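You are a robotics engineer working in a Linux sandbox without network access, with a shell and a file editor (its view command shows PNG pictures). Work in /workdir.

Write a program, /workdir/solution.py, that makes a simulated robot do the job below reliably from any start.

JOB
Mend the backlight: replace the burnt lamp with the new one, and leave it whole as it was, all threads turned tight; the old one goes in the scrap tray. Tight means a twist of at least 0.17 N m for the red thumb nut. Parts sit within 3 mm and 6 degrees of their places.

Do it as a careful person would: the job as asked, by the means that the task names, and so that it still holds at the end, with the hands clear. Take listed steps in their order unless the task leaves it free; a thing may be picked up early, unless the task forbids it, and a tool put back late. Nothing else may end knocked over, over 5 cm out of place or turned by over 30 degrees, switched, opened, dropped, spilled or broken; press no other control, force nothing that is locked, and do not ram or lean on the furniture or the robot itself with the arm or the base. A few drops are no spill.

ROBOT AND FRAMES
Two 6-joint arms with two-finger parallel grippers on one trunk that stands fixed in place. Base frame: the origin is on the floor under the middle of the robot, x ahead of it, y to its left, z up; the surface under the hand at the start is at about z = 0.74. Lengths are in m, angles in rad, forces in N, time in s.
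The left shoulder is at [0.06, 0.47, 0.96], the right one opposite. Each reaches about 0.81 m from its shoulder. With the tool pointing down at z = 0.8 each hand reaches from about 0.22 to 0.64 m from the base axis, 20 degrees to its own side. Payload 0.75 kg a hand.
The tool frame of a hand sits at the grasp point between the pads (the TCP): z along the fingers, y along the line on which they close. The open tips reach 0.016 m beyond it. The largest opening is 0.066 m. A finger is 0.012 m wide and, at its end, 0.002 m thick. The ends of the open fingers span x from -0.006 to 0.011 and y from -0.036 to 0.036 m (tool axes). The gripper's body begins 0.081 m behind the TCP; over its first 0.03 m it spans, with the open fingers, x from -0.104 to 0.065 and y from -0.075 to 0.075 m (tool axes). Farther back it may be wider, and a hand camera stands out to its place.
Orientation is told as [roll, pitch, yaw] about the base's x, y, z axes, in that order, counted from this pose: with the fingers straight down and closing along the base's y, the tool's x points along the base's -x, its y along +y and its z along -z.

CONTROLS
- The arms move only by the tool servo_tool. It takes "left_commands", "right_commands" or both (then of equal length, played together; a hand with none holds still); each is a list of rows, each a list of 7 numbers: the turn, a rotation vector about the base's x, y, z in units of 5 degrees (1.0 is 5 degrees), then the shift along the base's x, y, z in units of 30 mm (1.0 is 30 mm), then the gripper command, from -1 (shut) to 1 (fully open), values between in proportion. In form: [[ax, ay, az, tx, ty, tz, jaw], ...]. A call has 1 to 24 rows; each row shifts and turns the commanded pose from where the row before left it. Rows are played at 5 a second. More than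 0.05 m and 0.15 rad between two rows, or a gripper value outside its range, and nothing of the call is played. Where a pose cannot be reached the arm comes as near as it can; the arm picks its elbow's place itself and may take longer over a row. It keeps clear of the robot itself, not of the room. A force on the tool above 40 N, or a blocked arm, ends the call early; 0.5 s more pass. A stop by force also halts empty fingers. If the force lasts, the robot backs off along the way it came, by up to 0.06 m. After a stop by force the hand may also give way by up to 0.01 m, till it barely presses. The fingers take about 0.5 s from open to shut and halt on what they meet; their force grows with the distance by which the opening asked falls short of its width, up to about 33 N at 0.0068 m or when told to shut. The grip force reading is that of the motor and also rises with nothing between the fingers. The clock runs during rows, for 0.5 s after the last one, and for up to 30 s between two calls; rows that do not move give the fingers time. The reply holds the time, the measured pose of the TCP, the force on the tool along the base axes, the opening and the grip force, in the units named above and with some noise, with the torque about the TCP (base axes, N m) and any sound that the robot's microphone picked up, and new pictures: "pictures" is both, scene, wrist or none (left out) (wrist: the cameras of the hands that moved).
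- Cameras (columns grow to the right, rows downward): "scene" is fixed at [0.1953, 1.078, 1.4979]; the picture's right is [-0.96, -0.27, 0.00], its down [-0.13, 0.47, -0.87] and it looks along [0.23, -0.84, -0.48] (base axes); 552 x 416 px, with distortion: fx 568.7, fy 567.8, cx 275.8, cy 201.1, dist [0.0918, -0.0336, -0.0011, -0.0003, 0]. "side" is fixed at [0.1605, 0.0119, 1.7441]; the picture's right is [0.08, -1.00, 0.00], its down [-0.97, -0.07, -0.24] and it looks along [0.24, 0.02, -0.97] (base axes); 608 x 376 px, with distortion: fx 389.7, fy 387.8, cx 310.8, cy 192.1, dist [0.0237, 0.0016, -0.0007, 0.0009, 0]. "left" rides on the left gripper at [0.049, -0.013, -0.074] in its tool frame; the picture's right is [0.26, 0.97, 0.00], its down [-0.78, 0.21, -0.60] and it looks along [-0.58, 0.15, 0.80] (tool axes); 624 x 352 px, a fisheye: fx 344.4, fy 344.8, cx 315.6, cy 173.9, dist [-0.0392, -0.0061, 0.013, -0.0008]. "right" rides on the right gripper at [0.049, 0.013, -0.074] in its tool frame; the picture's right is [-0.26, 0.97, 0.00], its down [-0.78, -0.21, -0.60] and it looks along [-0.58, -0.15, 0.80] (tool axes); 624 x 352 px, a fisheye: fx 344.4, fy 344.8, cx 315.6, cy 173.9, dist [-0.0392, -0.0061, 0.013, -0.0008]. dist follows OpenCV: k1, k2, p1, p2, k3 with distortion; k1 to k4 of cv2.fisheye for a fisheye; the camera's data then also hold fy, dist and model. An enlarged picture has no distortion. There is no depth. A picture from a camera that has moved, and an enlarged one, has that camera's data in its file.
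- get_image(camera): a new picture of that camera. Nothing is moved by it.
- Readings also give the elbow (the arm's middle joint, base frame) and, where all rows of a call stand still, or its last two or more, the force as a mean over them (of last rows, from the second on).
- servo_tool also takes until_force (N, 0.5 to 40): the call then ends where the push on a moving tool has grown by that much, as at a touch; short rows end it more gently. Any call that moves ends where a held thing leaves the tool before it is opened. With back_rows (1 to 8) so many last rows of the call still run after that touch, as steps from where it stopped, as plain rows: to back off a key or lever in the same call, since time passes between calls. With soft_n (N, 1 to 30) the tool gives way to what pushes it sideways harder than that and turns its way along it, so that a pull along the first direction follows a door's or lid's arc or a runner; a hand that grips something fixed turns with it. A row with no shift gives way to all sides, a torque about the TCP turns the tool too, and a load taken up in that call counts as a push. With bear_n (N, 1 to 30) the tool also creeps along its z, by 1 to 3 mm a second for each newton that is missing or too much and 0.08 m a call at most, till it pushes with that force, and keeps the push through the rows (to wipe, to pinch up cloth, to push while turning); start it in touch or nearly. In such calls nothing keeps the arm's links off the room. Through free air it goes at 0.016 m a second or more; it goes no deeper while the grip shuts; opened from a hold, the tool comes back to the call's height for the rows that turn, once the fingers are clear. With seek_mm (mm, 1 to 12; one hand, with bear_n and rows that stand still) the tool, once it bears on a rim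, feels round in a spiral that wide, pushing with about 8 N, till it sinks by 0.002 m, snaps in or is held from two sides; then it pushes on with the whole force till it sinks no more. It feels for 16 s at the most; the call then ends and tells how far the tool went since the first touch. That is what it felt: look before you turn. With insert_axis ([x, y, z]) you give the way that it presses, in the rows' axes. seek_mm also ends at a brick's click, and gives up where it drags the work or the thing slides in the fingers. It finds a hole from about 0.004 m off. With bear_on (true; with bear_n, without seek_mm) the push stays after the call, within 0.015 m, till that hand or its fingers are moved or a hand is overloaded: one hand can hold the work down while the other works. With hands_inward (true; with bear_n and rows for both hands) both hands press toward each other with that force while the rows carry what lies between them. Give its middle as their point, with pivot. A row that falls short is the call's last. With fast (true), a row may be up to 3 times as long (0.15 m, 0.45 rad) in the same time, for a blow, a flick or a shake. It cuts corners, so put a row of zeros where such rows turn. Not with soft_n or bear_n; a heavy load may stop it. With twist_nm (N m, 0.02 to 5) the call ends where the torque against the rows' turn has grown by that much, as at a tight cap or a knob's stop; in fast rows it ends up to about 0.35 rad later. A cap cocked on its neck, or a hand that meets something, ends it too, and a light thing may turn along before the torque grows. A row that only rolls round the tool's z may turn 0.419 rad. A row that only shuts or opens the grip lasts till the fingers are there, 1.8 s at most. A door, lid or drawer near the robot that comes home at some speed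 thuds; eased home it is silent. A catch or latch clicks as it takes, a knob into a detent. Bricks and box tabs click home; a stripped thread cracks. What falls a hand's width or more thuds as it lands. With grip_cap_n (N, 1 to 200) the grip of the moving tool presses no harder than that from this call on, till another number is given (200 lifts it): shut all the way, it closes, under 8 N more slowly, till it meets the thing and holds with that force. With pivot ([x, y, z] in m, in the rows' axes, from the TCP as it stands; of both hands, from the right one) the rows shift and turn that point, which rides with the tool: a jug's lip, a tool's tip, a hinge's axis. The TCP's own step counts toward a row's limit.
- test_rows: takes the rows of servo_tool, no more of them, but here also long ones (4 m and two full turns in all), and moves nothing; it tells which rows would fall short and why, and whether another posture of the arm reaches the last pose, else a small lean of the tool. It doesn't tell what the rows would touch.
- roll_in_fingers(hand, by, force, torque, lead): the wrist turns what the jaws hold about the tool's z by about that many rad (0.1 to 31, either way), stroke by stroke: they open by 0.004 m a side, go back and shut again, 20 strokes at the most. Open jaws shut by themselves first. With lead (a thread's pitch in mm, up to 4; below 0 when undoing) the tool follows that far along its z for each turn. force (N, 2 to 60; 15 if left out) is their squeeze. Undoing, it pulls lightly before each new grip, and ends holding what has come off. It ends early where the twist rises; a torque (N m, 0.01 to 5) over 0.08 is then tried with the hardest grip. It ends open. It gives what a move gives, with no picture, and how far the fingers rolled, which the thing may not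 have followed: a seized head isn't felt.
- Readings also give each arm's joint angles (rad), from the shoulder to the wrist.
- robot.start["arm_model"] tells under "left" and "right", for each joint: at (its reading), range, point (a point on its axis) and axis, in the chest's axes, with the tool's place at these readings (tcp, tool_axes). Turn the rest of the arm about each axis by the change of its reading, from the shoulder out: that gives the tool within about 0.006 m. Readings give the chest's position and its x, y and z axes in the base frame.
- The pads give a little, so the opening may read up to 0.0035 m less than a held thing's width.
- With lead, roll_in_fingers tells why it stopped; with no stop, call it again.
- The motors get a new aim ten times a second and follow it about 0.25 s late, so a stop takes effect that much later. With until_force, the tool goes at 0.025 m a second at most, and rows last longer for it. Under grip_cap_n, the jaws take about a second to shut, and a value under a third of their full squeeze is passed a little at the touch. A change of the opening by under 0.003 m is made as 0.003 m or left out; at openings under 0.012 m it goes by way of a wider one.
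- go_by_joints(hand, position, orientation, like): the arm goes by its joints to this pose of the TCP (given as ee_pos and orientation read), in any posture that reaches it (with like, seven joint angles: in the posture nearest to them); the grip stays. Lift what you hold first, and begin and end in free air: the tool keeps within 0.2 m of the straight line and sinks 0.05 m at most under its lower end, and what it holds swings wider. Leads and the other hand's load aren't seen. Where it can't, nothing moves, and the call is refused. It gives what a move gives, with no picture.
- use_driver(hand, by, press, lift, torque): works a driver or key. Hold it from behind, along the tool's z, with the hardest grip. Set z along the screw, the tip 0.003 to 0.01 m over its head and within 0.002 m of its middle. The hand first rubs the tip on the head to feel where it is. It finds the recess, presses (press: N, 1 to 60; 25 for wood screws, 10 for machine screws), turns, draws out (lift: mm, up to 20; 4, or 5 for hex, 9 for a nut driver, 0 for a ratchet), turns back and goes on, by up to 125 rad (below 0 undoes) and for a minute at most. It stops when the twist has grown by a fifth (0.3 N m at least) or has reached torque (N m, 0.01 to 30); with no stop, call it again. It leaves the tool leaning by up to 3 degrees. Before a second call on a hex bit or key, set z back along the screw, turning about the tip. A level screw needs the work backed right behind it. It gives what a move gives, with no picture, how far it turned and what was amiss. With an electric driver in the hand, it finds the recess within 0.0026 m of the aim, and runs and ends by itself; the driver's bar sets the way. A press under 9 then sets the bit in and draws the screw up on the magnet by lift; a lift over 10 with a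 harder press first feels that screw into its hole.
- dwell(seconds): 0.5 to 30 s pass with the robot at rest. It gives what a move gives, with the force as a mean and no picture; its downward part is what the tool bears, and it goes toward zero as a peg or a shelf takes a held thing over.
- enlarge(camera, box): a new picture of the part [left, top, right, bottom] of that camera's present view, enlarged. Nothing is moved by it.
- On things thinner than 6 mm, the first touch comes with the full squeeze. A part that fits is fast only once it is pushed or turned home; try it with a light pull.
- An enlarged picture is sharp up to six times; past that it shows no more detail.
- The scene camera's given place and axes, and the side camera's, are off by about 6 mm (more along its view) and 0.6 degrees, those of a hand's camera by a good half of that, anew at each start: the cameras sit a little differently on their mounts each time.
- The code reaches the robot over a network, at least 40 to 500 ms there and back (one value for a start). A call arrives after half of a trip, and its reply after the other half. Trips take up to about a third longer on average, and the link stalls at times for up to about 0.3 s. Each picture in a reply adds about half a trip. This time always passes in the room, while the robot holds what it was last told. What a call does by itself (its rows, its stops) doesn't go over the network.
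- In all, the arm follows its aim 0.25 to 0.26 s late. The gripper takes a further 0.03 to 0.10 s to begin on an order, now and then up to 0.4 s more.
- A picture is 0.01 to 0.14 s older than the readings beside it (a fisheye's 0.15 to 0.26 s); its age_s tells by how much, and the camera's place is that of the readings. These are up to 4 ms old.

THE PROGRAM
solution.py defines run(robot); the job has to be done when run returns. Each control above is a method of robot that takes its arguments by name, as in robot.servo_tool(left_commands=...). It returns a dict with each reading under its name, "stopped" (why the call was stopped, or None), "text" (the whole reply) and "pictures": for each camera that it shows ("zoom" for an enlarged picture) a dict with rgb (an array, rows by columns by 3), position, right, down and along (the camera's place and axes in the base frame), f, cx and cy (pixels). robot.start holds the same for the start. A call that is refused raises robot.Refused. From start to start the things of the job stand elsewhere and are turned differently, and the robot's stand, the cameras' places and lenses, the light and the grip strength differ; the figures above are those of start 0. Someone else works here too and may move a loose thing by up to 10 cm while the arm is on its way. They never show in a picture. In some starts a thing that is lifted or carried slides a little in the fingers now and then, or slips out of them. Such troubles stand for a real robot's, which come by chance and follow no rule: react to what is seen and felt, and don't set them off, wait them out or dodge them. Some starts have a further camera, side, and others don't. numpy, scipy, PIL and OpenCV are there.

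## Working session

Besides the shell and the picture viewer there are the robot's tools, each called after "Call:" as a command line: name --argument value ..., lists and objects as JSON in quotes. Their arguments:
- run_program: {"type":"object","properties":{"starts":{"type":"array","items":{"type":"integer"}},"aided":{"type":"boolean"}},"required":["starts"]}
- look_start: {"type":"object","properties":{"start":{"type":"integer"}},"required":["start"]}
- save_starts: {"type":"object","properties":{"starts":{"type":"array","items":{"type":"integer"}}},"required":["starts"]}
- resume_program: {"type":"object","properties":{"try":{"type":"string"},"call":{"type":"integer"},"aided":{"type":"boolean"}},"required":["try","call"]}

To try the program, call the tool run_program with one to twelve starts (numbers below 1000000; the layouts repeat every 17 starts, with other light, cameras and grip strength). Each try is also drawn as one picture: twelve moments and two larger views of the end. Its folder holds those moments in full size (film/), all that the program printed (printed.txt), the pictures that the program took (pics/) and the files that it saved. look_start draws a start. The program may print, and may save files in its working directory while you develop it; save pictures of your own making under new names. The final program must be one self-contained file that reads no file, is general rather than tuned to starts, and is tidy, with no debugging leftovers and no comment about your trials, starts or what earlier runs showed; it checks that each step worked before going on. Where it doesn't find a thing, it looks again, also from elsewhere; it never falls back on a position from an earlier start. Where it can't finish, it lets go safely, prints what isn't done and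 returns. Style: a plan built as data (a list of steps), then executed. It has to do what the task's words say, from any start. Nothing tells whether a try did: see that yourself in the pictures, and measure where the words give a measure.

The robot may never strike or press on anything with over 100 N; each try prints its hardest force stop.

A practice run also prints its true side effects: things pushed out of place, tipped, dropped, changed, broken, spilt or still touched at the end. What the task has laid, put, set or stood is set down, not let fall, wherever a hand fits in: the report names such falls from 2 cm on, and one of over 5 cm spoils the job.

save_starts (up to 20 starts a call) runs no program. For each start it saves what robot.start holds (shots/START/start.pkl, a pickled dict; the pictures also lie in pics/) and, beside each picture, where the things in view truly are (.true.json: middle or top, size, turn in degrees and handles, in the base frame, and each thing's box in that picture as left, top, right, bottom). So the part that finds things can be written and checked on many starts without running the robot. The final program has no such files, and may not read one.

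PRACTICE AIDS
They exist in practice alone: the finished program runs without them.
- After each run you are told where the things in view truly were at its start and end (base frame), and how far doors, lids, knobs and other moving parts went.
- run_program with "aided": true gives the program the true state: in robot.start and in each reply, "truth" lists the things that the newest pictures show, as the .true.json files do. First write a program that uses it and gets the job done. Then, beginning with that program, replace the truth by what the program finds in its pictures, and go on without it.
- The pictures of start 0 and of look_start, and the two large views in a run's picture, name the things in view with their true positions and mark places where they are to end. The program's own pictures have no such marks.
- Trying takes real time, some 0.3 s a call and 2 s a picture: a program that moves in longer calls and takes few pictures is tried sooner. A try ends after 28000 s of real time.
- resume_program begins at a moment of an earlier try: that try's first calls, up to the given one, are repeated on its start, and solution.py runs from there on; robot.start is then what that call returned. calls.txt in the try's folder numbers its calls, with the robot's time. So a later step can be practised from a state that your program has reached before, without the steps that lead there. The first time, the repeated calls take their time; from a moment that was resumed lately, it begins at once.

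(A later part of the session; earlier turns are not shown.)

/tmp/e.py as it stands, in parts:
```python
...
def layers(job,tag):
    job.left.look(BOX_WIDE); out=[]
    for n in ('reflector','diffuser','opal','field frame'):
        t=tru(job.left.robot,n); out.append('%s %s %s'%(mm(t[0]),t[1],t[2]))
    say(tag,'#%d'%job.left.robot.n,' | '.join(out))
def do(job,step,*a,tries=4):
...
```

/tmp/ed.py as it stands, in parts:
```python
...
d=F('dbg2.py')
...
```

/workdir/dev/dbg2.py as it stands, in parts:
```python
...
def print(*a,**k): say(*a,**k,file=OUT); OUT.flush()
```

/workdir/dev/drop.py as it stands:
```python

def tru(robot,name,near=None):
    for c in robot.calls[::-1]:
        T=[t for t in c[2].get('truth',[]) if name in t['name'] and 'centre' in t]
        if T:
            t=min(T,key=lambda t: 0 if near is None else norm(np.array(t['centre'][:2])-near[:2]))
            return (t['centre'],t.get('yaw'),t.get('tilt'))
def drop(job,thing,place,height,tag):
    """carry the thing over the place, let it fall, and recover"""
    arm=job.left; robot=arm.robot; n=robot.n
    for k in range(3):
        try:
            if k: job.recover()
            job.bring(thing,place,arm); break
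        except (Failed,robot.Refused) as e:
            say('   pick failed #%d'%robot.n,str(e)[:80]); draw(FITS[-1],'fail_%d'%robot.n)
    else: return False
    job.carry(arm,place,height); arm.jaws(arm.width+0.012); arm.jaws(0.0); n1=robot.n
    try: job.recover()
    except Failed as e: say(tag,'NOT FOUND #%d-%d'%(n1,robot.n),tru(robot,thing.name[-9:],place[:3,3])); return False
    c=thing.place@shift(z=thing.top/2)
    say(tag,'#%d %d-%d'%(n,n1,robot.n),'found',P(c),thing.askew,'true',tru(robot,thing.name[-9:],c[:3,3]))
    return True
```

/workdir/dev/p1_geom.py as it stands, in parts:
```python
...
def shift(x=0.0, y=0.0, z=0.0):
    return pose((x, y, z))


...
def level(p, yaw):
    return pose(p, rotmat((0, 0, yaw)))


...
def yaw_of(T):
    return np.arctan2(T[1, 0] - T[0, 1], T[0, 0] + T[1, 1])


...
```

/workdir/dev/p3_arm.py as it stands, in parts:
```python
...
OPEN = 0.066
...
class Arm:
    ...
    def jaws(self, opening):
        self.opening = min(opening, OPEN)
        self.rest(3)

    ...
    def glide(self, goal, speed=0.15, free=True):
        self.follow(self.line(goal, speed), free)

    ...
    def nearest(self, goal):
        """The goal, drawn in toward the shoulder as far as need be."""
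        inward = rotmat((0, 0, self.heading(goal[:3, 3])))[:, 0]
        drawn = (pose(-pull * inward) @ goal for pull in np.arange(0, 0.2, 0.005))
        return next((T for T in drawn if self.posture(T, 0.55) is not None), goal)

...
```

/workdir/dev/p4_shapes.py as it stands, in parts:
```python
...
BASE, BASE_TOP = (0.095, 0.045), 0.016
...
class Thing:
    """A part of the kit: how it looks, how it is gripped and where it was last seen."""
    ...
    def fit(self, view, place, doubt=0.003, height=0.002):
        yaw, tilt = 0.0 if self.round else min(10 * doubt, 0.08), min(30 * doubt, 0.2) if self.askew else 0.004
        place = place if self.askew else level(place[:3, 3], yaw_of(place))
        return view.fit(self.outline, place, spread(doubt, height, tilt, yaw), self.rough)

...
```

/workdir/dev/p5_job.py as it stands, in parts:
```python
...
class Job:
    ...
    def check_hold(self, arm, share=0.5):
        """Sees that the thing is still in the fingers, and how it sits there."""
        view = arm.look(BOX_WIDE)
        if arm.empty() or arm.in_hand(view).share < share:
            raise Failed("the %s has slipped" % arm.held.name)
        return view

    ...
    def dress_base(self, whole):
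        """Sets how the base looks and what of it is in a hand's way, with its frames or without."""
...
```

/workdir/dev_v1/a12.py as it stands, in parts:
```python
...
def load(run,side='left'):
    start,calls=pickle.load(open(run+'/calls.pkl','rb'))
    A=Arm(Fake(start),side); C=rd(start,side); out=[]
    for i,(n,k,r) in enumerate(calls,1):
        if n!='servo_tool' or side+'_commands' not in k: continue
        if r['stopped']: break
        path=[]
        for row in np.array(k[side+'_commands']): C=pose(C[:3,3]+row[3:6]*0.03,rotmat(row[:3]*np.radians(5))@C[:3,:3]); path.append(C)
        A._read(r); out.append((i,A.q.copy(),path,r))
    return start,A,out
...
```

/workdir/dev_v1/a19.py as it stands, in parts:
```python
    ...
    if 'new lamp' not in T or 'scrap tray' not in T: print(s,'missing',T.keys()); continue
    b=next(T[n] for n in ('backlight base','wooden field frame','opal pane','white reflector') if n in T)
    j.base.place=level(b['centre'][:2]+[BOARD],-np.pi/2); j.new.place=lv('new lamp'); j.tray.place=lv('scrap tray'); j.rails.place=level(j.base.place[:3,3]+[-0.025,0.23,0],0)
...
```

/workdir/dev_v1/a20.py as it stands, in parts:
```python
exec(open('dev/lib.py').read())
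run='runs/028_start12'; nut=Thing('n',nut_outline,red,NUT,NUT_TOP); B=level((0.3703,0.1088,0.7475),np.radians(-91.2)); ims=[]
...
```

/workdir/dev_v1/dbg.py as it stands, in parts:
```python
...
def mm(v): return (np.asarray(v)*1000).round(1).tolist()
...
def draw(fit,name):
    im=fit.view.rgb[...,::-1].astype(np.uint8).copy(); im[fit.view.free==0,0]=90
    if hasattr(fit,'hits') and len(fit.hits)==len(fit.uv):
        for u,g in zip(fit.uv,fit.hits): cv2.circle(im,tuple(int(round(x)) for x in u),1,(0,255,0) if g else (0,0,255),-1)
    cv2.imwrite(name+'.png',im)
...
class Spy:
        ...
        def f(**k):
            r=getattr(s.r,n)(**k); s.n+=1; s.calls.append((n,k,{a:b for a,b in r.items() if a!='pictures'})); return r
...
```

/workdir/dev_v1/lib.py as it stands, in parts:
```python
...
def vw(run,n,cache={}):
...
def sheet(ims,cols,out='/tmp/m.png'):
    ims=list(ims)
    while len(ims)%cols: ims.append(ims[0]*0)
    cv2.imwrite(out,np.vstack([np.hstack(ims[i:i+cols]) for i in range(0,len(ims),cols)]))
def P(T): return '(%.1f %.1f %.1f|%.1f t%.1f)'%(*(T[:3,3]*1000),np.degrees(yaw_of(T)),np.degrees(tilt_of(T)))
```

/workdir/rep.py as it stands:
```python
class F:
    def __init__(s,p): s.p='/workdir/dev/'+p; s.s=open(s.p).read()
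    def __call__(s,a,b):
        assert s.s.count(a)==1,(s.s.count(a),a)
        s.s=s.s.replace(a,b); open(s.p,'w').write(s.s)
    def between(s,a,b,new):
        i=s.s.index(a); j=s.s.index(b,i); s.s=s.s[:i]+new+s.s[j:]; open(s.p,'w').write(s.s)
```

```bash
cd /workdir; cat > /tmp/h.py <<'E'
import glob,sys
exec(open('dev/lib.py').read())
for r in sorted(glob.glob('runs/04[57]_*')):
    try: D=pickle.load(open(r+'/state_end.pkl','rb'))
    except: continue
    S=D['S']; home=S['job']['home']; b=S['base']['place']
    s,c=pickle.load(open(r+'/calls.pkl','rb'))
    t0=[t for t in s['truth'] if t['name']=='backlight base'][0]
    t1=[t for x in c for t in x[2].get('truth',[]) if t['name']=='backlight base'][-1]
    n16=pickle.load(open(r+'/state_16.pkl','rb'))['n']
    print(r,'est',mm((b-home)[:2,3]),round(np.degrees(yaw_of(b)-yaw_of(home)),1),'true',mm(np.subtract(t1['centre'],t0['centre'])[:2]),t1['yaw']-t0['yaw'],'calls',D['n']-n16)
E
python3 /tmp/h.py; for s in 28 31 32 33; do echo "--- $s"; cut -c1-260 runs/047_start$s/log.txt | grep -v "^== \|over seat"; done
```

```text
runs/045_start15 est [0.5, -1.5] -1.4 true [0.0, -1.0] -1.0 calls 53
runs/045_start22 est [-3.1, -1.2] 0.2 true [-3.0, -1.0] 0.0 calls 80
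runs/045_start24 est [-0.8, -1.5] -0.2 true [-1.0, -1.0] 0.0 calls 53
runs/045_start25 est [-0.5, -1.2] 0.7 true [-1.0, -1.0] 1.0 calls 78
runs/045_start26 est [1.5, 0.3] -0.1 true [1.0, 1.0] 0.0 calls 29
runs/045_start29 est [-1.7, -0.7] 0.8 true [-2.0, -1.0] 1.0 calls 28
runs/045_start30 est [-0.2, -1.2] -0.1 true [0.0, -1.0] 0.0 calls 52
runs/047_start28 est [-0.2, 2.5] -0.0 true [0.0, 3.0] 0.0 calls 55
runs/047_start31 est [-1.7, -2.1] -0.1 true [-2.0, -2.0] 0.0 calls 54
runs/047_start32 est [-0.1, 0.6] 0.1 true [0.0, 1.0] 0.0 calls 51
runs/047_start33 est [-1.5, 0.2] 0.2 true [-1.0, 1.0] 0.0 calls 55
--- 28
   home (470.3 137.9 748.0|-88.0 t0.0) work (437.0 167.6 748.0|-88.0 t0.0) shelf (429.9 367.5 756.0|-88.0 t0.0) new (341.0 -195.9 748.8|42.3 t0.0) tray (521.6 -95.5 748.0|92.1 t0.0) rails (434.9 367.6 747.7|2.0 t0.0)
h0.4 h0.2 h1.0 h1.8 h2.7 h3.6 h4.5 h5.4 h5.9 h6.2 == 7 #250 take off the far thumb nut
h0.4 h0.1 h0.9 h1.8 h2.7 h3.6 h4.4 h5.3 h6.0 h5.8 == 8 #343 lift the frames off the studs
h5.4 == 13 #589 screw it down tight
h7.2 h7.0 h6.1 h5.2 h4.3 h3.4 h2.5 h1.6 wind 2.8>-2.42 True tz0.30 lag0.039
h5.6 == 15 #741 screw it down tight
h7.7 h7.5 h6.2 h5.4 h4.5 h3.6 h2.7 h1.8 wind 2.8>-2.30 True tz0.33 lag0.042
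--- 31
   home (474.9 30.9 747.8|-89.4 t0.0) work (375.5 99.9 748.0|-89.4 t0.0) shelf (473.8 260.9 756.0|-89.4 t0.0) new (324.8 -284.0 750.2|163.7 t0.0) tray (493.6 -188.2 748.0|150.0 t0.0) rails (448.8 260.6 750.0|0.6 t0.1)
h0.4 h0.0 h0.9 h1.7 h2.6 h3.5 h4.4 h5.3 h6.3 h6.1 == 7 #255 take off the far thumb nut
h0.2 h-0.1 h0.7 h1.6 h2.4 h3.4 h4.4 h5.2 h6.3 h6.1 == 8 #335 lift the frames off the studs
   #425 sight r burnt lamp (494.3 -186.3 752.2|150.5 t0.0) 0.71 78
h7.2 == 13 #587 screw it down tight
h5.1 h5.4 h4.5 h3.6 h2.8 h1.9 wind 2.8>-2.80 False tz0.03 lag0.012
h1.0 wind 2.8>-2.80 False tz-0.02 lag0.013
h0.1 wind 2.8>-1.90 True tz0.29 lag0.034
   #724 in hand thumb nut [-1.2, -1.2, 0.0] [0.0, 0.0, 0.0] 1.0 40 w 0.023
   #729 in hand thumb nut [1.2, 1.0, -0.0] [-0.0, 0.0, -0.0] 1.0 39 w 0.023
h7.8 == 15 #782 screw it down tight
h4.6 h5.0 h4.2 h3.3 h2.4 h1.6 wind 2.8>-2.80 False tz0.07 lag0.013
h0.8 wind 2.8>-2.80 False tz0.05 lag0.011
h-0.1 wind 2.8>-2.21 True tz0.33 lag0.035
--- 32
   home (414.1 29.6 748.2|-88.4 t0.0) work (370.3 99.1 748.0|-88.4 t0.0) shelf (465.7 261.9 756.0|-88.4 t0.0) new (291.4 -279.3 749.9|141.5 t0.0) tray (464.3 -205.3 748.0|91.5 t0.0) rails (380.7 259.5 746.4|1.6 t0.1)
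h0.5 h0.1 h1.0 h1.8 h2.7 h3.6 h4.5 h5.3 h5.6 h6.4 == 7 #239 take off the far thumb nut
h0.4 h0.2 h0.9 h1.7 h2.7 h3.6 h4.5 h5.4 h6.0 h6.1 == 8 #319 lift the frames off the studs
h5.3 == 13 #539 screw it down tight
h6.8 h6.7 h5.9 h5.0 h4.2 h3.3 h2.4 h1.5 wind 2.8>-1.89 True tz0.30 lag0.036
h5.3 == 15 #672 screw it down tight
h6.8 h6.7 h5.9 h5.1 h4.2 h3.3 h2.4 h1.5 wind 2.8>-2.51 True tz0.28 lag0.027
--- 33
   home (472.7 42.7 748.4|-89.8 t0.0) work (368.6 113.9 748.0|-89.8 t0.0) shelf (468.1 274.2 756.0|-89.8 t0.0) new (316.1 -43.6 749.8|64.6 t0.0) tray (452.3 -180.5 748.0|52.6 t0.0) rails (448.1 274.1 748.0|0.2 t0.0)
   #93 in hand new lamp [1.0, -0.2, 2.4] [0.13, 0.35, 0.29] 0.89 197 w 0.033
h0.5 h0.2 h1.0 h1.9 h2.8 h3.6 h4.5 h5.4 h6.3 h6.2 == 7 #229 take off the far thumb nut
h0.5 h0.3 h1.1 h2.1 h2.9 h3.7 h4.7 h5.5 h5.8 h5.7 == 8 #317 lift the frames off the studs
   #331 in hand pile of frames [-0.4, 0.0, 2.5] [0.2, 0.02, -0.12] 0.87 164 w 0.0551
   #404 sight r burnt lamp (454.8 -178.1 754.3|-128.0 t0.0) 0.76 84
   #428 in hand new lamp [1.2, 0.0, 1.8] [0.22, -0.02, -0.03] 0.95 211 w 0.033
   #524 in hand pile of frames [-0.6, -0.4, 2.2] [-0.22, 0.14, 0.04] 0.96 183 w 0.0551
h5.5 == 13 #655 screw it down tight
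h6.7 h6.7 h5.9 h5.0 h4.1 h3.1 h2.3 h1.4 wind 2.8>-1.85 True tz0.29 lag0.037
   #816 sight l backlight (372.1 118.5 747.9|-88.2 t0.1) 0.8 194
h6.2 == 15 #829 screw it down tight
h6.8 h6.7 h6.1 h5.2 h4.2 h3.3 h2.5 h1.7 wind 2.8>-2.80 False tz0.13 lag0.015
h0.9 wind 2.8>2.23 True tz0.35 lag0.033
```

```bash
cd /workdir; cat > /tmp/t.py <<'E'
import glob,sys
exec(open('dev/lib.py').read())
for r in sorted(glob.glob('runs/047_*')):
    s,c=pickle.load(open(r+'/calls.pkl','rb'))
    N=lambda k: pickle.load(open(r+'/state_%s.pkl'%k,'rb'))['n']
    for a,b,sg in ((13,14,1),(15,16,-1)):
        out=[]
        for i in range(N(a)-3,N(b)+12):
            n,k,x=c[i]
            T=[t for t in x.get('truth',[]) if 'nut' in t['name'] and t['centre'][2]>0.8]
            if n=='enlarge' and T:
                t=max(T,key=lambda t: sg*t['centre'][1]); out.append('[%d %d]'%(t['centre'][2]*1000,t['yaw']))
            elif i>N(b)-22 and i<N(b) and 'left_ft_torque' in x: out.append('%.2f:%.2f'%(x['left_joint angles'][6],x['left_ft_torque'][2]))
        print(r[-7:],' '.join(out))
E
python3 /tmp/t.py
```

```text
start28 [825 -32] [825 -32] [825 -32] [824 14] [823 51] [822 91] [821 131] [820 171] [819 -150] 1.75:0.03 1.40:0.01 1.05:0.03 0.70:0.02 0.35:0.01 0.00:0.03 -0.35:0.01 -0.71:-0.01 -1.05:0.07 -1.36:0.05 -1.70:0.11 -1.95:0.12 -2.19:0.21 -2.20:0.18 -2.31:0.33 -2.31:0.24 -2.37:0.35 -2.38:0.30 -2.38:-0.01 -2.38:-0.04 -2.38:-0.02 [819 -76] [819 -76]
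start28 [825 -53] [825 -53] [825 -53] [824 -15] [823 25] [822 65] [821 103] [820 143] [819 -175] 1.41:0.01 1.07:0.01 0.71:0.03 0.36:0.00 0.01:-0.03 -0.34:0.01 -0.69:-0.01 -1.04:0.04 -1.38:0.04 -1.73:0.12 -1.96:0.20 -1.96:0.16 -2.10:0.23 -2.11:0.21 -2.19:0.34 -2.19:0.25 -2.25:0.34 -2.25:0.33 -2.26:0.01 -2.26:0.03 -2.25:0.02 [819 -105] [819 -105]
start31 [825 -22] [825 -22] [825 -22] [824 18] [823 59] [822 98] [821 137] [820 177] [819 -143] 2.14:0.02 1.79:0.10 1.52:0.02 1.18:0.06 0.85:0.06 0.52:0.07 0.20:0.01 -0.14:0.07 -0.46:-0.02 -0.81:0.04 -1.16:0.06 -1.49:0.11 -1.73:0.26 -1.73:0.23 -1.79:0.32 -1.80:0.25 -1.85:0.39 -1.87:0.29 -1.87:-0.02 -1.87:0.00 -1.87:-0.03 [819 -51] [819 -51]
start31 [825 -48] [825 -48] [825 -48] [824 -5] [823 33] [822 73] [821 115] [820 154] [819 -165] 0.84:0.08 0.53:0.02 0.19:0.02 -0.16:0.01 -0.52:0.00 -0.87:0.02 -1.21:0.10 -1.49:0.06 -1.80:0.19 -1.81:0.15 -1.96:0.27 -1.97:0.19 -2.03:0.27 -2.04:0.25 -2.10:0.38 -2.10:0.28 -2.17:0.40 -2.17:0.33 -2.18:-0.01 -2.18:-0.01 -2.18:-0.04 [819 -86] [819 -86]
start32 [825 -26] [825 -26] [825 -26] [824 19] [823 60] [822 99] [821 136] [820 177] [819 -142] 0.43:0.11 0.17:0.05 -0.17:0.11 -0.43:0.04 -0.77:0.01 -1.11:0.08 -1.41:0.18 -1.41:0.20 -1.54:0.21 -1.54:0.20 -1.65:0.23 -1.65:0.24 -1.72:0.25 -1.72:0.28 -1.78:0.35 -1.78:0.25 -1.84:0.35 -1.85:0.30 -1.85:0.05 -1.85:0.01 -1.85:-0.01 [819 -49] [819 -49]
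start32 [825 -46] [825 -46] [825 -46] [824 -3] [823 35] [822 76] [821 116] [820 153] [819 -166] -0.22:0.06 -0.54:0.03 -0.89:0.11 -1.15:0.07 -1.46:0.08 -1.75:0.12 -1.99:0.16 -1.99:0.15 -2.17:0.26 -2.18:0.18 -2.26:0.25 -2.26:0.20 -2.34:0.30 -2.34:0.26 -2.41:0.25 -2.42:0.22 -2.47:0.36 -2.48:0.28 -2.48:-0.02 -2.48:0.04 -2.48:0.03 [819 -104] [819 -104]
start33 [825 -57] [825 -57] [825 -57] [824 -19] [823 20] [822 61] [821 100] [820 139] [819 -178] 1.16:0.03 0.81:0.06 0.48:0.08 0.18:0.06 -0.14:0.06 -0.48:0.00 -0.83:0.12 -1.07:0.05 -1.40:0.24 -1.40:0.18 -1.50:0.21 -1.50:0.20 -1.61:0.22 -1.62:0.16 -1.74:0.36 -1.75:0.26 -1.80:0.36 -1.81:0.29 -1.81:0.03 -1.81:0.01 -1.81:0.04 [819 -84] [819 -84]
start33 [825 -62] [825 -62] [825 -62] [824 -22] [823 19] [822 58] [821 98] [820 139] [820 178] -2.06:0.07 -2.37:0.08 -2.66:0.13 -2.78:0.16 -2.79:0.13 -2.79:0.01 -2.79:0.00 2.79:0.06 2.80:-0.03 [819 -142] 2.80:-0.04 2.80:0.03 2.48:0.19 2.47:0.17 2.34:0.33 2.33:0.28 2.27:0.37 2.26:0.35 2.26:0.00 2.26:-0.02 2.26:0.00 [819 -162] [819 -162]
```

```bash
cd /workdir; python3 - <<'E'
from rep import F
g=F('p5_job.py')
g("for allowed in (within, within, 1.5 * within, 0.01):","for allowed in [within] * 4 + [0.01]:")
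E
cat > dev/e26.py <<'E'
DROP=[]
_lift=Job.lift
def _lf(s,arm,height):
    if arm.held is s.pile and DROP:
        h=DROP.pop(); s.pile.mounted=False; s.dress_base(False)
        arm.glide(arm.nearest(shift(z=h or height)@arm.tool),0.04); arm.jaws(OPEN); arm.jaws(0.0); s.check_hold(arm)
    else: _lift(s,arm,height)
Job.lift=_lf
def experiment(job):
    DROP.append(0)
    if not do(job,Job.refit_pile): return layers(job,'failed')
    layers(job,'refit after whole drop')
    DROP.append(0.04)
    if not do(job,Job.take_off_pile): return layers(job,'failed')
    layers(job,'off after whole drop')
E
cat dev/drop.py dev/pilex.py dev/e26.py > /tmp/e.py; ./build.sh "VERBOSE=2" runs/045_start25/state_11.pkl /tmp/e.py
```

```text
resume at call 445
```

Call:
resume_program --try "045_start25" --call 445 --aided true

```text
start 25: the program ran to its end; ended at 865 s after 182 calls; force stops 0; side effects: lb base was pushed out of place; picture: runs/048_start25/film.png
truly, at the start (base frame, m): new lamp middle [0.326, -0.227, 0.753], turned 42.0 degrees; white reflector middle [0.475, 0.04, 0.774], turned -90.0 degrees; blue diffuser frame middle [0.475, 0.04, 0.788], turned -90.0 degrees; opal pane middle [0.475, 0.04, 0.796], turned -90.0 degrees; wooden field frame middle [0.475, 0.04, 0.806], turned -90.0 degrees; red thumb nut middle [0.475, 0.108, 0.819], turned -90.0 degrees; red thumb nut middle [0.475, -0.028, 0.819], turned -90.0 degrees; scrap tray top [0.52, -0.195, 0.752], turned 90.0 degrees; repair kit board middle [0.45, 0.04, 0.748], turned -90.0 degrees; backlight base middle [0.475, 0.04, 0.786], turned -90.0 degrees; scrap tray middle [0.52, -0.195, 0.76], turned -90.0 degrees; backlight leaflet middle [0.755, 0.02, 0.873], turned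 -78.0 degrees
truly, at the end (base frame, m): new lamp middle [0.38, 0.114, 0.769], turned -92.0 degrees; white reflector middle [0.379, 0.115, 0.774], turned -92.0 degrees; blue diffuser frame middle [0.38, 0.115, 0.788], turned -92.0 degrees; opal pane middle [0.38, 0.115, 0.796], turned -92.0 degrees; wooden field frame middle [0.38, 0.115, 0.806], turned -92.0 degrees; red thumb nut middle [0.367, 0.355, 0.755], turned -25.0 degrees; red thumb nut middle [0.307, 0.074, 0.755], turned -47.0 degrees; burnt lamp middle [0.521, -0.194, 0.757], turned -90.0 degrees; scrap tray top [0.52, -0.195, 0.752], turned 90.0 degrees; backlight base middle [0.38, 0.114, 0.786], turned -91.0 degrees; repair kit board middle [0.45, 0.04, 0.748], turned -90.0 degrees; scrap tray middle [0.52, -0.195, 0.76], turned -90.0 degrees; backlight leaflet middle [0.755, 0.02, 0.873], turned -78.0 degrees
!! #465 the pile of frames has slipped
!! #622 the frames do not sit on the studs
!! #624 the frames have fallen apart
!! #626 the frames have fallen apart
GAVE UP
failed #627 [379.0, 115.0, 774.0] -92.0 0 | [380.0, 115.0, 788.0] -92.0 0 | [380.0, 115.0, 796.0] -92.0 0 | [380.0, 115.0, 806.0] -92.0 0
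```

```bash
cd /workdir; cut -c1-200 runs/048_start25/log.txt | grep -v "sight l backlight" | head -100
```

```text
== #445 refit_pile
   #452 sight l pile of frames (477.4 252.2 755.9|-91.4 t0.1) 0.99 228
   #456 sight l pile of frames (477.5 252.4 755.5|-91.3 t0.1) 1.0 221
  !! #465 Failed('the pile of frames has slipped') at [('refit_pile', 1419), ('pick', 1207), ('_lf', 1777), ('check_hold', 1166)]
   #488 sight l pile of frames (479.3 254.2 755.7|-91.4 t0.1) 0.99 228
   #492 sight l pile of frames (479.3 253.9 755.8|-91.4 t0.1) 1.0 225
   #500 in hand pile of frames [0.3, 0.2, -0.1] [-0.08, -0.39, 0.72] 0.94 173 w 0.055
   #505 in hand pile of frames [-0.0, 0.0, -0.0] [0.01, 0.03, -0.01] 0.88 163 w 0.055
   #509 in hand pile of frames [0.0, 0.0, 0.0] [0.01, -0.01, -0.01] 0.9 166 w 0.055
   #511 over seat [0.0, 0.9, 58.8] hold [2.4, 0.2, 21.8]
   #512 over seat [0.6, 1.4, 58.7] hold [2.4, 0.2, 21.8]
   #515 in hand pile of frames [0.0, -0.0, 0.1] [-0.03, -0.31, -0.05] 0.95 176 w 0.055
   #529 in hand pile of frames [-0.0, 0.0, 0.0] [0.01, 0.06, -0.01] 0.92 171 w 0.055
   #534 over seat [0.0, 0.6, 58.9] hold [2.4, 0.2, 21.8]
   #535 over seat [0.4, 1.4, 58.6] hold [2.4, 0.2, 21.8]
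   #538 in hand pile of frames [0.1, -0.0, 0.0] [-0.01, -0.35, -0.04] 0.92 170 w 0.055
   #549 in hand pile of frames [0.0, 0.0, 0.0] [0.03, -0.11, -0.02] 0.91 167 w 0.055
   #555 over seat [-2.3, 0.6, 58.9] hold [2.3, 0.2, 21.7]
   #556 over seat [-1.8, 1.0, 58.9] hold [2.3, 0.2, 21.7]
   #559 in hand pile of frames [0.1, -0.0, 0.1] [-0.06, -0.58, -0.05] 0.93 170 w 0.055
   #570 in hand pile of frames [-0.0, -0.0, -0.0] [-0.02, 0.0, -0.01] 0.87 160 w 0.055
   #575 over seat [0.6, 0.4, 59.0] hold [2.2, 0.2, 21.7]
   #576 over seat [0.7, 0.6, 58.9] hold [2.2, 0.2, 21.7]
   #579 in hand pile of frames [0.1, -0.0, 0.1] [-0.04, -0.81, -0.04] 0.92 169 w 0.055
   #590 in hand pile of frames [0.0, -0.0, -0.0] [0.01, -0.13, -0.02] 0.93 171 w 0.055
   #593 over seat [-4.1, -0.4, 58.9] hold [2.1, 0.2, 21.6]
   #594 over seat [-4.0, -0.1, 58.8] hold [2.1, 0.2, 21.6]
   #597 in hand pile of frames [0.1, -0.0, 0.1] [-0.05, -0.85, -0.05] 0.93 170 w 0.055
   #602 in hand pile of frames [0.0, -0.0, 0.0] [0.01, -0.0, -0.01] 0.9 165 w 0.055
   #606 over seat [4.5, 0.4, 53.4] hold [1.9, 0.2, 21.5]
   #607 press pile of frames from [-0.2, 4.6, -21.4] to [-0.7, 4.3, -3.1] [0.25, 0.13, 0.05] F [ 1.6 -3.4  1.6]
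   #609 in hand pile of frames [0.0, -0.0, -0.0] [-0.01, -0.08, -0.01] 0.9 165 w 0.055
   #609 over seat [4.2, 0.7, 35.1] hold [1.9, 0.2, 21.5]
   #610 press pile of frames from [-0.4, 4.2, -11.1] to [-0.6, 4.4, -2.8] [0.53, 0.3, 0.14] F [ 2.4 -3.   1.5]
   #612 in hand pile of frames [-0.0, -0.0, -0.0] [-0.02, 0.02, -0.07] 0.94 173 w 0.055
   #612 over seat [4.1, 0.6, 26.6] hold [1.9, 0.1, 21.5]
   #613 press pile of frames from [-0.3, 4.0, -10.6] to [-0.3, 4.1, -3.6] [0.58, 0.45, 0.13] F [ 1.1 -3.7  2.4]
   #615 in hand pile of frames [0.1, 0.0, 0.0] [0.02, -0.01, 0.03] 0.96 175 w 0.055
   #615 over seat [4.2, 0.6, 19.6] hold [1.8, 0.2, 21.5]
   #616 press pile of frames from [-0.2, 4.1, -13.7] to [-0.2, 4.2, -3.5] [0.52, 0.45, -0.01] F [ 0.7 -2.8  1.3]
   #617 press pile of frames from [-0.2, 4.2, -9.5] to [-0.3, 4.3, -0.7] [0.46, 0.41, 0.05] F [ 1.3 -2.6  2.7]
   #622 sight l pile of frames (372.6 98.4 764.0|-92.4 t0.1) 1.0 233
  !! #622 Failed('the frames do not sit on the studs') at [('refit_pile', 1420), ('lower_on_studs', 1438)]
  !! #624 Failed('the frames have fallen apart') at [('recover', 1532)]
  !! #626 Failed('the frames have fallen apart') at [('recover', 1532)]
```

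```bash
cd /workdir; grep "sight l backlight" runs/048_start25/log.txt runs/046_start25/log.txt; ls runs/048_start25 | head -30; python3 - <<'E'
import pickle
s,c=pickle.load(open('runs/048_start25/calls.pkl','rb'))
for i,x in enumerate(c):
    T=[t for t in x[2].get('truth',[]) if any(k in t['name'] for k in ('reflector','field fr','backlight base'))]
    if T and (i<70 or i>160): print(i+446,[(t['name'][:5],t['centre'][:2],t['yaw']) for t in T])
E
```

```text
runs/048_start25/log.txt:   #448 sight l backlight (372.7 97.9 748.1|-92.2 t0.0) 0.98 127
runs/048_start25/log.txt:   #483 sight l backlight (372.8 102.7 747.9|-92.2 t0.2) 0.92 144
runs/046_start25/log.txt:   #449 sight l backlight (372.7 98.0 748.3|-92.2 t0.0) 0.98 127
runs/046_start25/log.txt:   #479 sight l backlight (372.7 97.7 747.7|-92.2 t0.0) 0.99 149
runs/046_start25/log.txt:   #526 sight l backlight (372.7 98.4 748.3|-92.2 t0.5) 1.0 345
runs/046_start25/log.txt:   #530 sight l backlight (372.7 98.4 748.3|-92.2 t0.5) 1.0 344
runs/046_start25/log.txt:   #534 sight l backlight (372.8 98.2 748.0|-92.2 t0.5) 1.0 327
runs/046_start25/log.txt:   #584 sight l backlight (372.9 97.4 748.2|-91.9 t0.0) 0.98 330
runs/046_start25/log.txt:   #588 sight l backlight (372.9 97.6 747.6|-91.8 t0.1) 0.97 254
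runs/046_start25/log.txt:   #631 sight l backlight (372.9 97.5 747.6|-92.2 t0.0) 0.99 148
runs/046_start25/log.txt:   #965 sight l backlight (373.2 97.3 748.2|-92.3 t0.0) 1.0 373
calls.pkl
calls.txt
fail_465.png
fail_622.png
fail_624.png
fail_626.png
film
film.png
log.pkl
log.txt
pics
printed.txt
solution.py
446 [('white', [0.484, 0.269], -91.0), ('woode', [0.484, 0.269], -90.0), ('backl', [0.38, 0.114], -91.0)]
447 [('white', [0.484, 0.269], -91.0), ('woode', [0.484, 0.269], -90.0), ('backl', [0.38, 0.114], -91.0)]
448 [('white', [0.484, 0.269], -91.0), ('woode', [0.484, 0.269], -90.0), ('backl', [0.38, 0.114], -91.0)]
449 [('white', [0.484, 0.269], -91.0), ('woode', [0.484, 0.269], -90.0), ('backl', [0.38, 0.114], -91.0)]
450 [('white', [0.484, 0.269], -91.0), ('woode', [0.484, 0.269], -90.0), ('backl', [0.38, 0.114], -91.0)]
451 [('white', [0.484, 0.269], -91.0), ('woode', [0.484, 0.269], -90.0), ('backl', [0.38, 0.114], -91.0)]
452 [('white', [0.484, 0.269], -91.0), ('woode', [0.484, 0.269], -90.0), ('backl', [0.38, 0.114], -91.0)]
453 [('white', [0.484, 0.269], -91.0), ('woode', [0.484, 0.269], -90.0), ('backl', [0.38, 0.114], -91.0)]
454 [('white', [0.484, 0.269], -91.0), ('woode', [0.484, 0.269], -90.0), ('backl', [0.38, 0.114], -91.0)]
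455 [('white', [0.484, 0.269], -91.0), ('woode', [0.484, 0.269], -90.0), ('backl', [0.38, 0.114], -91.0)]
456 [('white', [0.484, 0.269], -91.0), ('woode', [0.484, 0.269], -90.0), ('backl', [0.38, 0.114], -91.0)]
457 [('white', [0.484, 0.269], -91.0), ('woode', [0.484, 0.269], -90.0), ('backl', [0.38, 0.114], -91.0)]
458 [('white', [0.484, 0.269], -91.0), ('woode', [0.484, 0.269], -90.0), ('backl', [0.38, 0.114], -91.0)]
459 [('white', [0.484, 0.269], -91.0), ('woode', [0.484, 0.269], -90.0), ('backl', [0.38, 0.114], -91.0)]
460 [('white', [0.484, 0.269], -91.0), ('woode', [0.484, 0.269], -90.0), ('backl', [0.38, 0.114], -91.0)]
461 [('white', [0.485, 0.269], -91.0), ('woode', [0.484, 0.269], -91.0), ('backl', [0.38, 0.114], -91.0)]
462 [('white', [0.482, 0.27], -91.0), ('woode', [0.482, 0.27], -91.0), ('backl', [0.38, 0.114], -91.0)]
463 [('white', [0.485, 0.271], -91.0), ('woode', [0.486, 0.271], -91.0), ('backl', [0.38, 0.114], -91.0)]
464 [('white', [0.485, 0.271], -91.0), ('woode', [0.486, 0.271], -91.0), ('backl', [0.38, 0.114], -91.0)]
465 [('white', [0.485, 0.271], -91.0), ('woode', [0.486, 0.271], -91.0), ('backl', [0.38, 0.114], -91.0)]
466 [('white', [0.485, 0.271], -91.0), ('woode', [0.486, 0.271], -91.0), ('backl', [0.38, 0.114], -91.0)]
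467 [('white', [0.485, 0.271], -91.0), ('woode', [0.486, 0.271], -91.0), ('backl', [0.38, 0.114], -91.0)]
468 [('white', [0.485, 0.271], -91.0), ('woode', [0.486, 0.271], -91.0), ('backl', [0.38, 0.114], -91.0)]
469 [('white', [0.485, 0.271], -91.0), ('woode', [0.486, 0.271], -91.0), ('backl', [0.38, 0.114], -91.0)]
470 [('white', [0.485, 0.271], -91.0), ('woode', [0.486, 0.271], -91.0), ('backl', [0.38, 0.114], -91.0)]
471 [('white', [0.485, 0.271], -91.0), ('woode', [0.486, 0.271], -91.0), ('backl', [0.38, 0.114], -91.0)]
472 [('white', [0.485, 0.271], -91.0), ('woode', [0.486, 0.271], -91.0), ('backl', [0.38, 0.114], -91.0)]
473 [('white', [0.485, 0.271], -91.0), ('woode', [0.486, 0.271], -91.0), ('backl', [0.38, 0.114], -91.0)]
474 [('white', [0.485, 0.271], -91.0), ('woode', [0.486, 0.271], -91.0), ('backl', [0.38, 0.114], -91.0)]
475 [('white', [0.485, 0.271], -91.0), ('woode', [0.486, 0.271], -91.0), ('backl', [0.38, 0.114], -91.0)]
476 [('white', [0.485, 0.271], -91.0), ('woode', [0.486, 0.271], -91.0), ('backl', [0.38, 0.114], -91.0)]
477 [('white', [0.485, 0.271], -91.0), ('woode', [0.486, 0.271], -91.0), ('backl', [0.38, 0.114], -91.0)]
478 [('white', [0.485, 0.271], -91.0), ('woode', [0.486, 0.271], -91.0), ('backl', [0.38, 0.114], -91.0)]
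479 [('white', [0.485, 0.271], -91.0), ('woode', [0.486, 0.271], -91.0), ('backl', [0.38, 0.114], -91.0)]
480 [('white', [0.485, 0.271], -91.0), ('woode', [0.486, 0.271], -91.0), ('backl', [0.38, 0.114], -91.0)]
481 [('white', [0.485, 0.271], -91.0), ('woode', [0.486, 0.271], -91.0), ('backl', [0.38, 0.114], -91.0)]
482 [('white', [0.485, 0.271], -91.0), ('woode', [0.486, 0.271], -91.0), ('backl', [0.38, 0.114], -91.0)]
483 [('white', [0.485, 0.271], -91.0), ('woode', [0.486, 0.271], -91.0), ('backl', [0.38, 0.114], -91.0)]
484 [('white', [0.485, 0.271], -91.0), ('woode', [0.486, 0.271], -91.0), ('backl', [0.38, 0.114], -91.0)]
485 [('white', [0.485, 0.271], -91.0), ('woode', [0.486, 0.271], -91.0), ('backl', [0.38, 0.114], -91.0)]
486 [('white', [0.485, 0.271], -91.0), ('woode', [0.486, 0.271], -91.0), ('backl', [0.38, 0.114], -91.0)]
487 [('white', [0.485, 0.271], -91.0), ('woode', [0.486, 0.271], -91.0), ('backl', [0.38, 0.114], -91.0)]
488 [('white', [0.485, 0.271], -91.0), ('woode', [0.486, 0.271], -91.0), ('backl', [0.38, 0.114], -91.0)]
489 [('white', [0.485, 0.271], -91.0), ('woode', [0.486, 0.271], -91.0), ('backl', [0.38, 0.114], -91.0)]
490 [('white', [0.485, 0.271], -91.0), ('woode', [0.486, 0.271], -91.0), ('backl', [0.38, 0.114], -91.0)]
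491 [('white', [0.485, 0.271], -91.0), ('woode', [0.486, 0.271], -91.0), ('backl', [0.38, 0.114], -91.0)]
492 [('white', [0.485, 0.271], -91.0), ('woode', [0.486, 0.271], -91.0), ('backl', [0.38, 0.114], -91.0)]
493 [('white', [0.485, 0.271], -91.0), ('woode', [0.486, 0.271], -91.0), ('backl', [0.38, 0.114], -91.0)]
494 [('white', [0.485, 0.271], -91.0), ('woode', [0.486, 0.271], -91.0), ('backl', [0.38, 0.114], -91.0)]
495 [('white', [0.485, 0.271], -91.0), ('woode', [0.486, 0.271], -91.0), ('backl', [0.38, 0.114], -91.0)]
496 [('white', [0.485, 0.271], -91.0), ('woode', [0.486, 0.271], -91.0), ('backl', [0.38, 0.114], -91.0)]
497 [('white', [0.487, 0.271], -91.0), ('woode', [0.487, 0.271], -90.0), ('backl', [0.38, 0.114], -91.0)]
498 [('white', [0.484, 0.272], -91.0), ('woode', [0.485, 0.272], -91.0), ('backl', [0.38, 0.114], -91.0)]
499 [('white', [0.485, 0.272], -91.0), ('woode', [0.485, 0.272], -91.0), ('backl', [0.38, 0.114], -91.0)]
500 [('white', [0.485, 0.272], -91.0), ('woode', [0.485, 0.272], -91.0), ('backl', [0.38, 0.114], -91.0)]
501 [('white', [0.484, 0.272], -91.0), ('woode', [0.484, 0.272], -91.0), ('backl', [0.38, 0.114], -91.0)]
502 [('white', [0.376, 0.12], -91.0), ('woode', [0.376, 0.12], -91.0), ('backl', [0.38, 0.114], -91.0)]
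503 [('white', [0.378, 0.121], -92.0), ('woode', [0.378, 0.121], -92.0), ('backl', [0.38, 0.114], -91.0)]
504 [('white', [0.378, 0.121], -92.0), ('woode', [0.378, 0.121], -92.0), ('backl', [0.38, 0.114], -91.0)]
505 [('white', [0.378, 0.121], -92.0), ('woode', [0.378, 0.121], -92.0), ('backl', [0.38, 0.114], -91.0)]
506 [('white', [0.379, 0.117], -91.0), ('woode', [0.379, 0.117], -91.0), ('backl', [0.38, 0.114], -91.0)]
507 [('white', [0.38, 0.118], -92.0), ('woode', [0.38, 0.118], -92.0), ('backl', [0.38, 0.114], -91.0)]
508 [('white', [0.38, 0.118], -92.0), ('woode', [0.38, 0.118], -92.0), ('backl', [0.38, 0.114], -91.0)]
509 [('white', [0.38, 0.118], -92.0), ('woode', [0.38, 0.118], -92.0), ('backl', [0.38, 0.114], -91.0)]
510 [('white', [0.38, 0.118], -92.0), ('woode', [0.38, 0.119], -92.0), ('backl', [0.38, 0.114], -91.0)]
511 [('white', [0.38, 0.119], -92.0), ('woode', [0.38, 0.119], -92.0), ('backl', [0.38, 0.114], -91.0)]
512 [('white', [0.38, 0.119], -92.0), ('woode', [0.381, 0.119], -92.0), ('backl', [0.38, 0.114], -91.0)]
513 [('white', [0.379, 0.12], -92.0), ('woode', [0.379, 0.12], -92.0), ('backl', [0.38, 0.114], -91.0)]
514 [('white', [0.379, 0.12], -92.0), ('woode', [0.38, 0.119], -92.0), ('backl', [0.38, 0.114], -91.0)]
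515 [('white', [0.379, 0.12], -92.0), ('woode', [0.38, 0.119], -92.0), ('backl', [0.38, 0.114], -91.0)]
607 [('white', [0.38, 0.115], -92.0), ('woode', [0.38, 0.115], -92.0), ('backl', [0.38, 0.114], -91.0)]
608 [('white', [0.38, 0.115], -92.0), ('woode', [0.38, 0.115], -92.0), ('backl', [0.38, 0.114], -91.0)]
609 [('white', [0.38, 0.115], -92.0), ('woode', [0.38, 0.115], -92.0), ('backl', [0.38, 0.114], -91.0)]
610 [('white', [0.38, 0.115], -92.0), ('woode', [0.38, 0.115], -92.0), ('backl', [0.38, 0.114], -91.0)]
611 [('white', [0.38, 0.115], -92.0), ('woode', [0.38, 0.115], -92.0), ('backl', [0.38, 0.114], -91.0)]
612 [('white', [0.38, 0.115], -92.0), ('woode', [0.38, 0.115], -92.0), ('backl', [0.38, 0.114], -91.0)]
613 [('white', [0.38, 0.115], -92.0), ('woode', [0.379, 0.115], -92.0), ('backl', [0.38, 0.114], -91.0)]
614 [('white', [0.38, 0.115], -92.0), ('woode', [0.379, 0.115], -92.0), ('backl', [0.38, 0.114], -91.0)]
615 [('white', [0.38, 0.115], -92.0), ('woode', [0.379, 0.115], -92.0), ('backl', [0.38, 0.114], -91.0)]
616 [('white', [0.379, 0.115], -91.0), ('woode', [0.379, 0.115], -91.0), ('backl', [0.38, 0.114], -91.0)]
617 [('white', [0.379, 0.115], -91.0), ('woode', [0.379, 0.115], -91.0), ('backl', [0.38, 0.114], -91.0)]
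618 [('white', [0.38, 0.115], -91.0), ('woode', [0.379, 0.115], -91.0), ('backl', [0.38, 0.114], -91.0)]
619 [('white', [0.379, 0.115], -92.0), ('woode', [0.38, 0.115], -92.0), ('backl', [0.38, 0.114], -91.0)]
620 [('white', [0.379, 0.115], -92.0), ('woode', [0.38, 0.115], -92.0), ('backl', [0.38, 0.114], -91.0)]
621 [('white', [0.379, 0.115], -92.0), ('woode', [0.38, 0.115], -92.0), ('backl', [0.38, 0.114], -91.0)]
622 [('white', [0.379, 0.115], -92.0), ('woode', [0.38, 0.115], -92.0), ('backl', [0.38, 0.114], -91.0)]
623 [('white', [0.379, 0.115], -92.0), ('woode', [0.38, 0.115], -92.0), ('backl', [0.38, 0.114], -91.0)]
624 [('white', [0.379, 0.115], -92.0), ('woode', [0.38, 0.115], -92.0), ('backl', [0.38, 0.114], -91.0)]
625 [('white', [0.379, 0.115], -92.0), ('woode', [0.38, 0.115], -92.0), ('backl', [0.38, 0.114], -91.0)]
626 [('white', [0.379, 0.115], -92.0), ('woode', [0.38, 0.115], -92.0), ('backl', [0.38, 0.114], -91.0)]
627 [('white', [0.379, 0.115], -92.0), ('woode', [0.38, 0.115], -92.0), ('backl', [0.38, 0.114], -91.0)]
```

```bash
cd /workdir; cat > /tmp/v.py <<'E'
exec(open('dev/lib.py').read())
r='runs/048_start25'
good=level((0.3727,0.0979,0.748),np.radians(-92.2))
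b=Thing('b',base_edges,dark,BASE,BASE_TOP)
ims=[]
for n in (448,483):
    v=vw(r,n); f=b.fit(v,good,0.002); print(n,P(f.place),f.share,f.count); draw(f,'/tmp/d%d'%n); ims.append(cv2.imread('/tmp/d%d.png'%n))
sheet(ims,1)
E
python3 /tmp/v.py
```

```text
448 (372.7 97.9 748.1|-92.2 t0.0) 0.9844961240310077 127
483 (372.8 102.7 747.9|-92.2 t0.2) 0.9171974522292994 144
```

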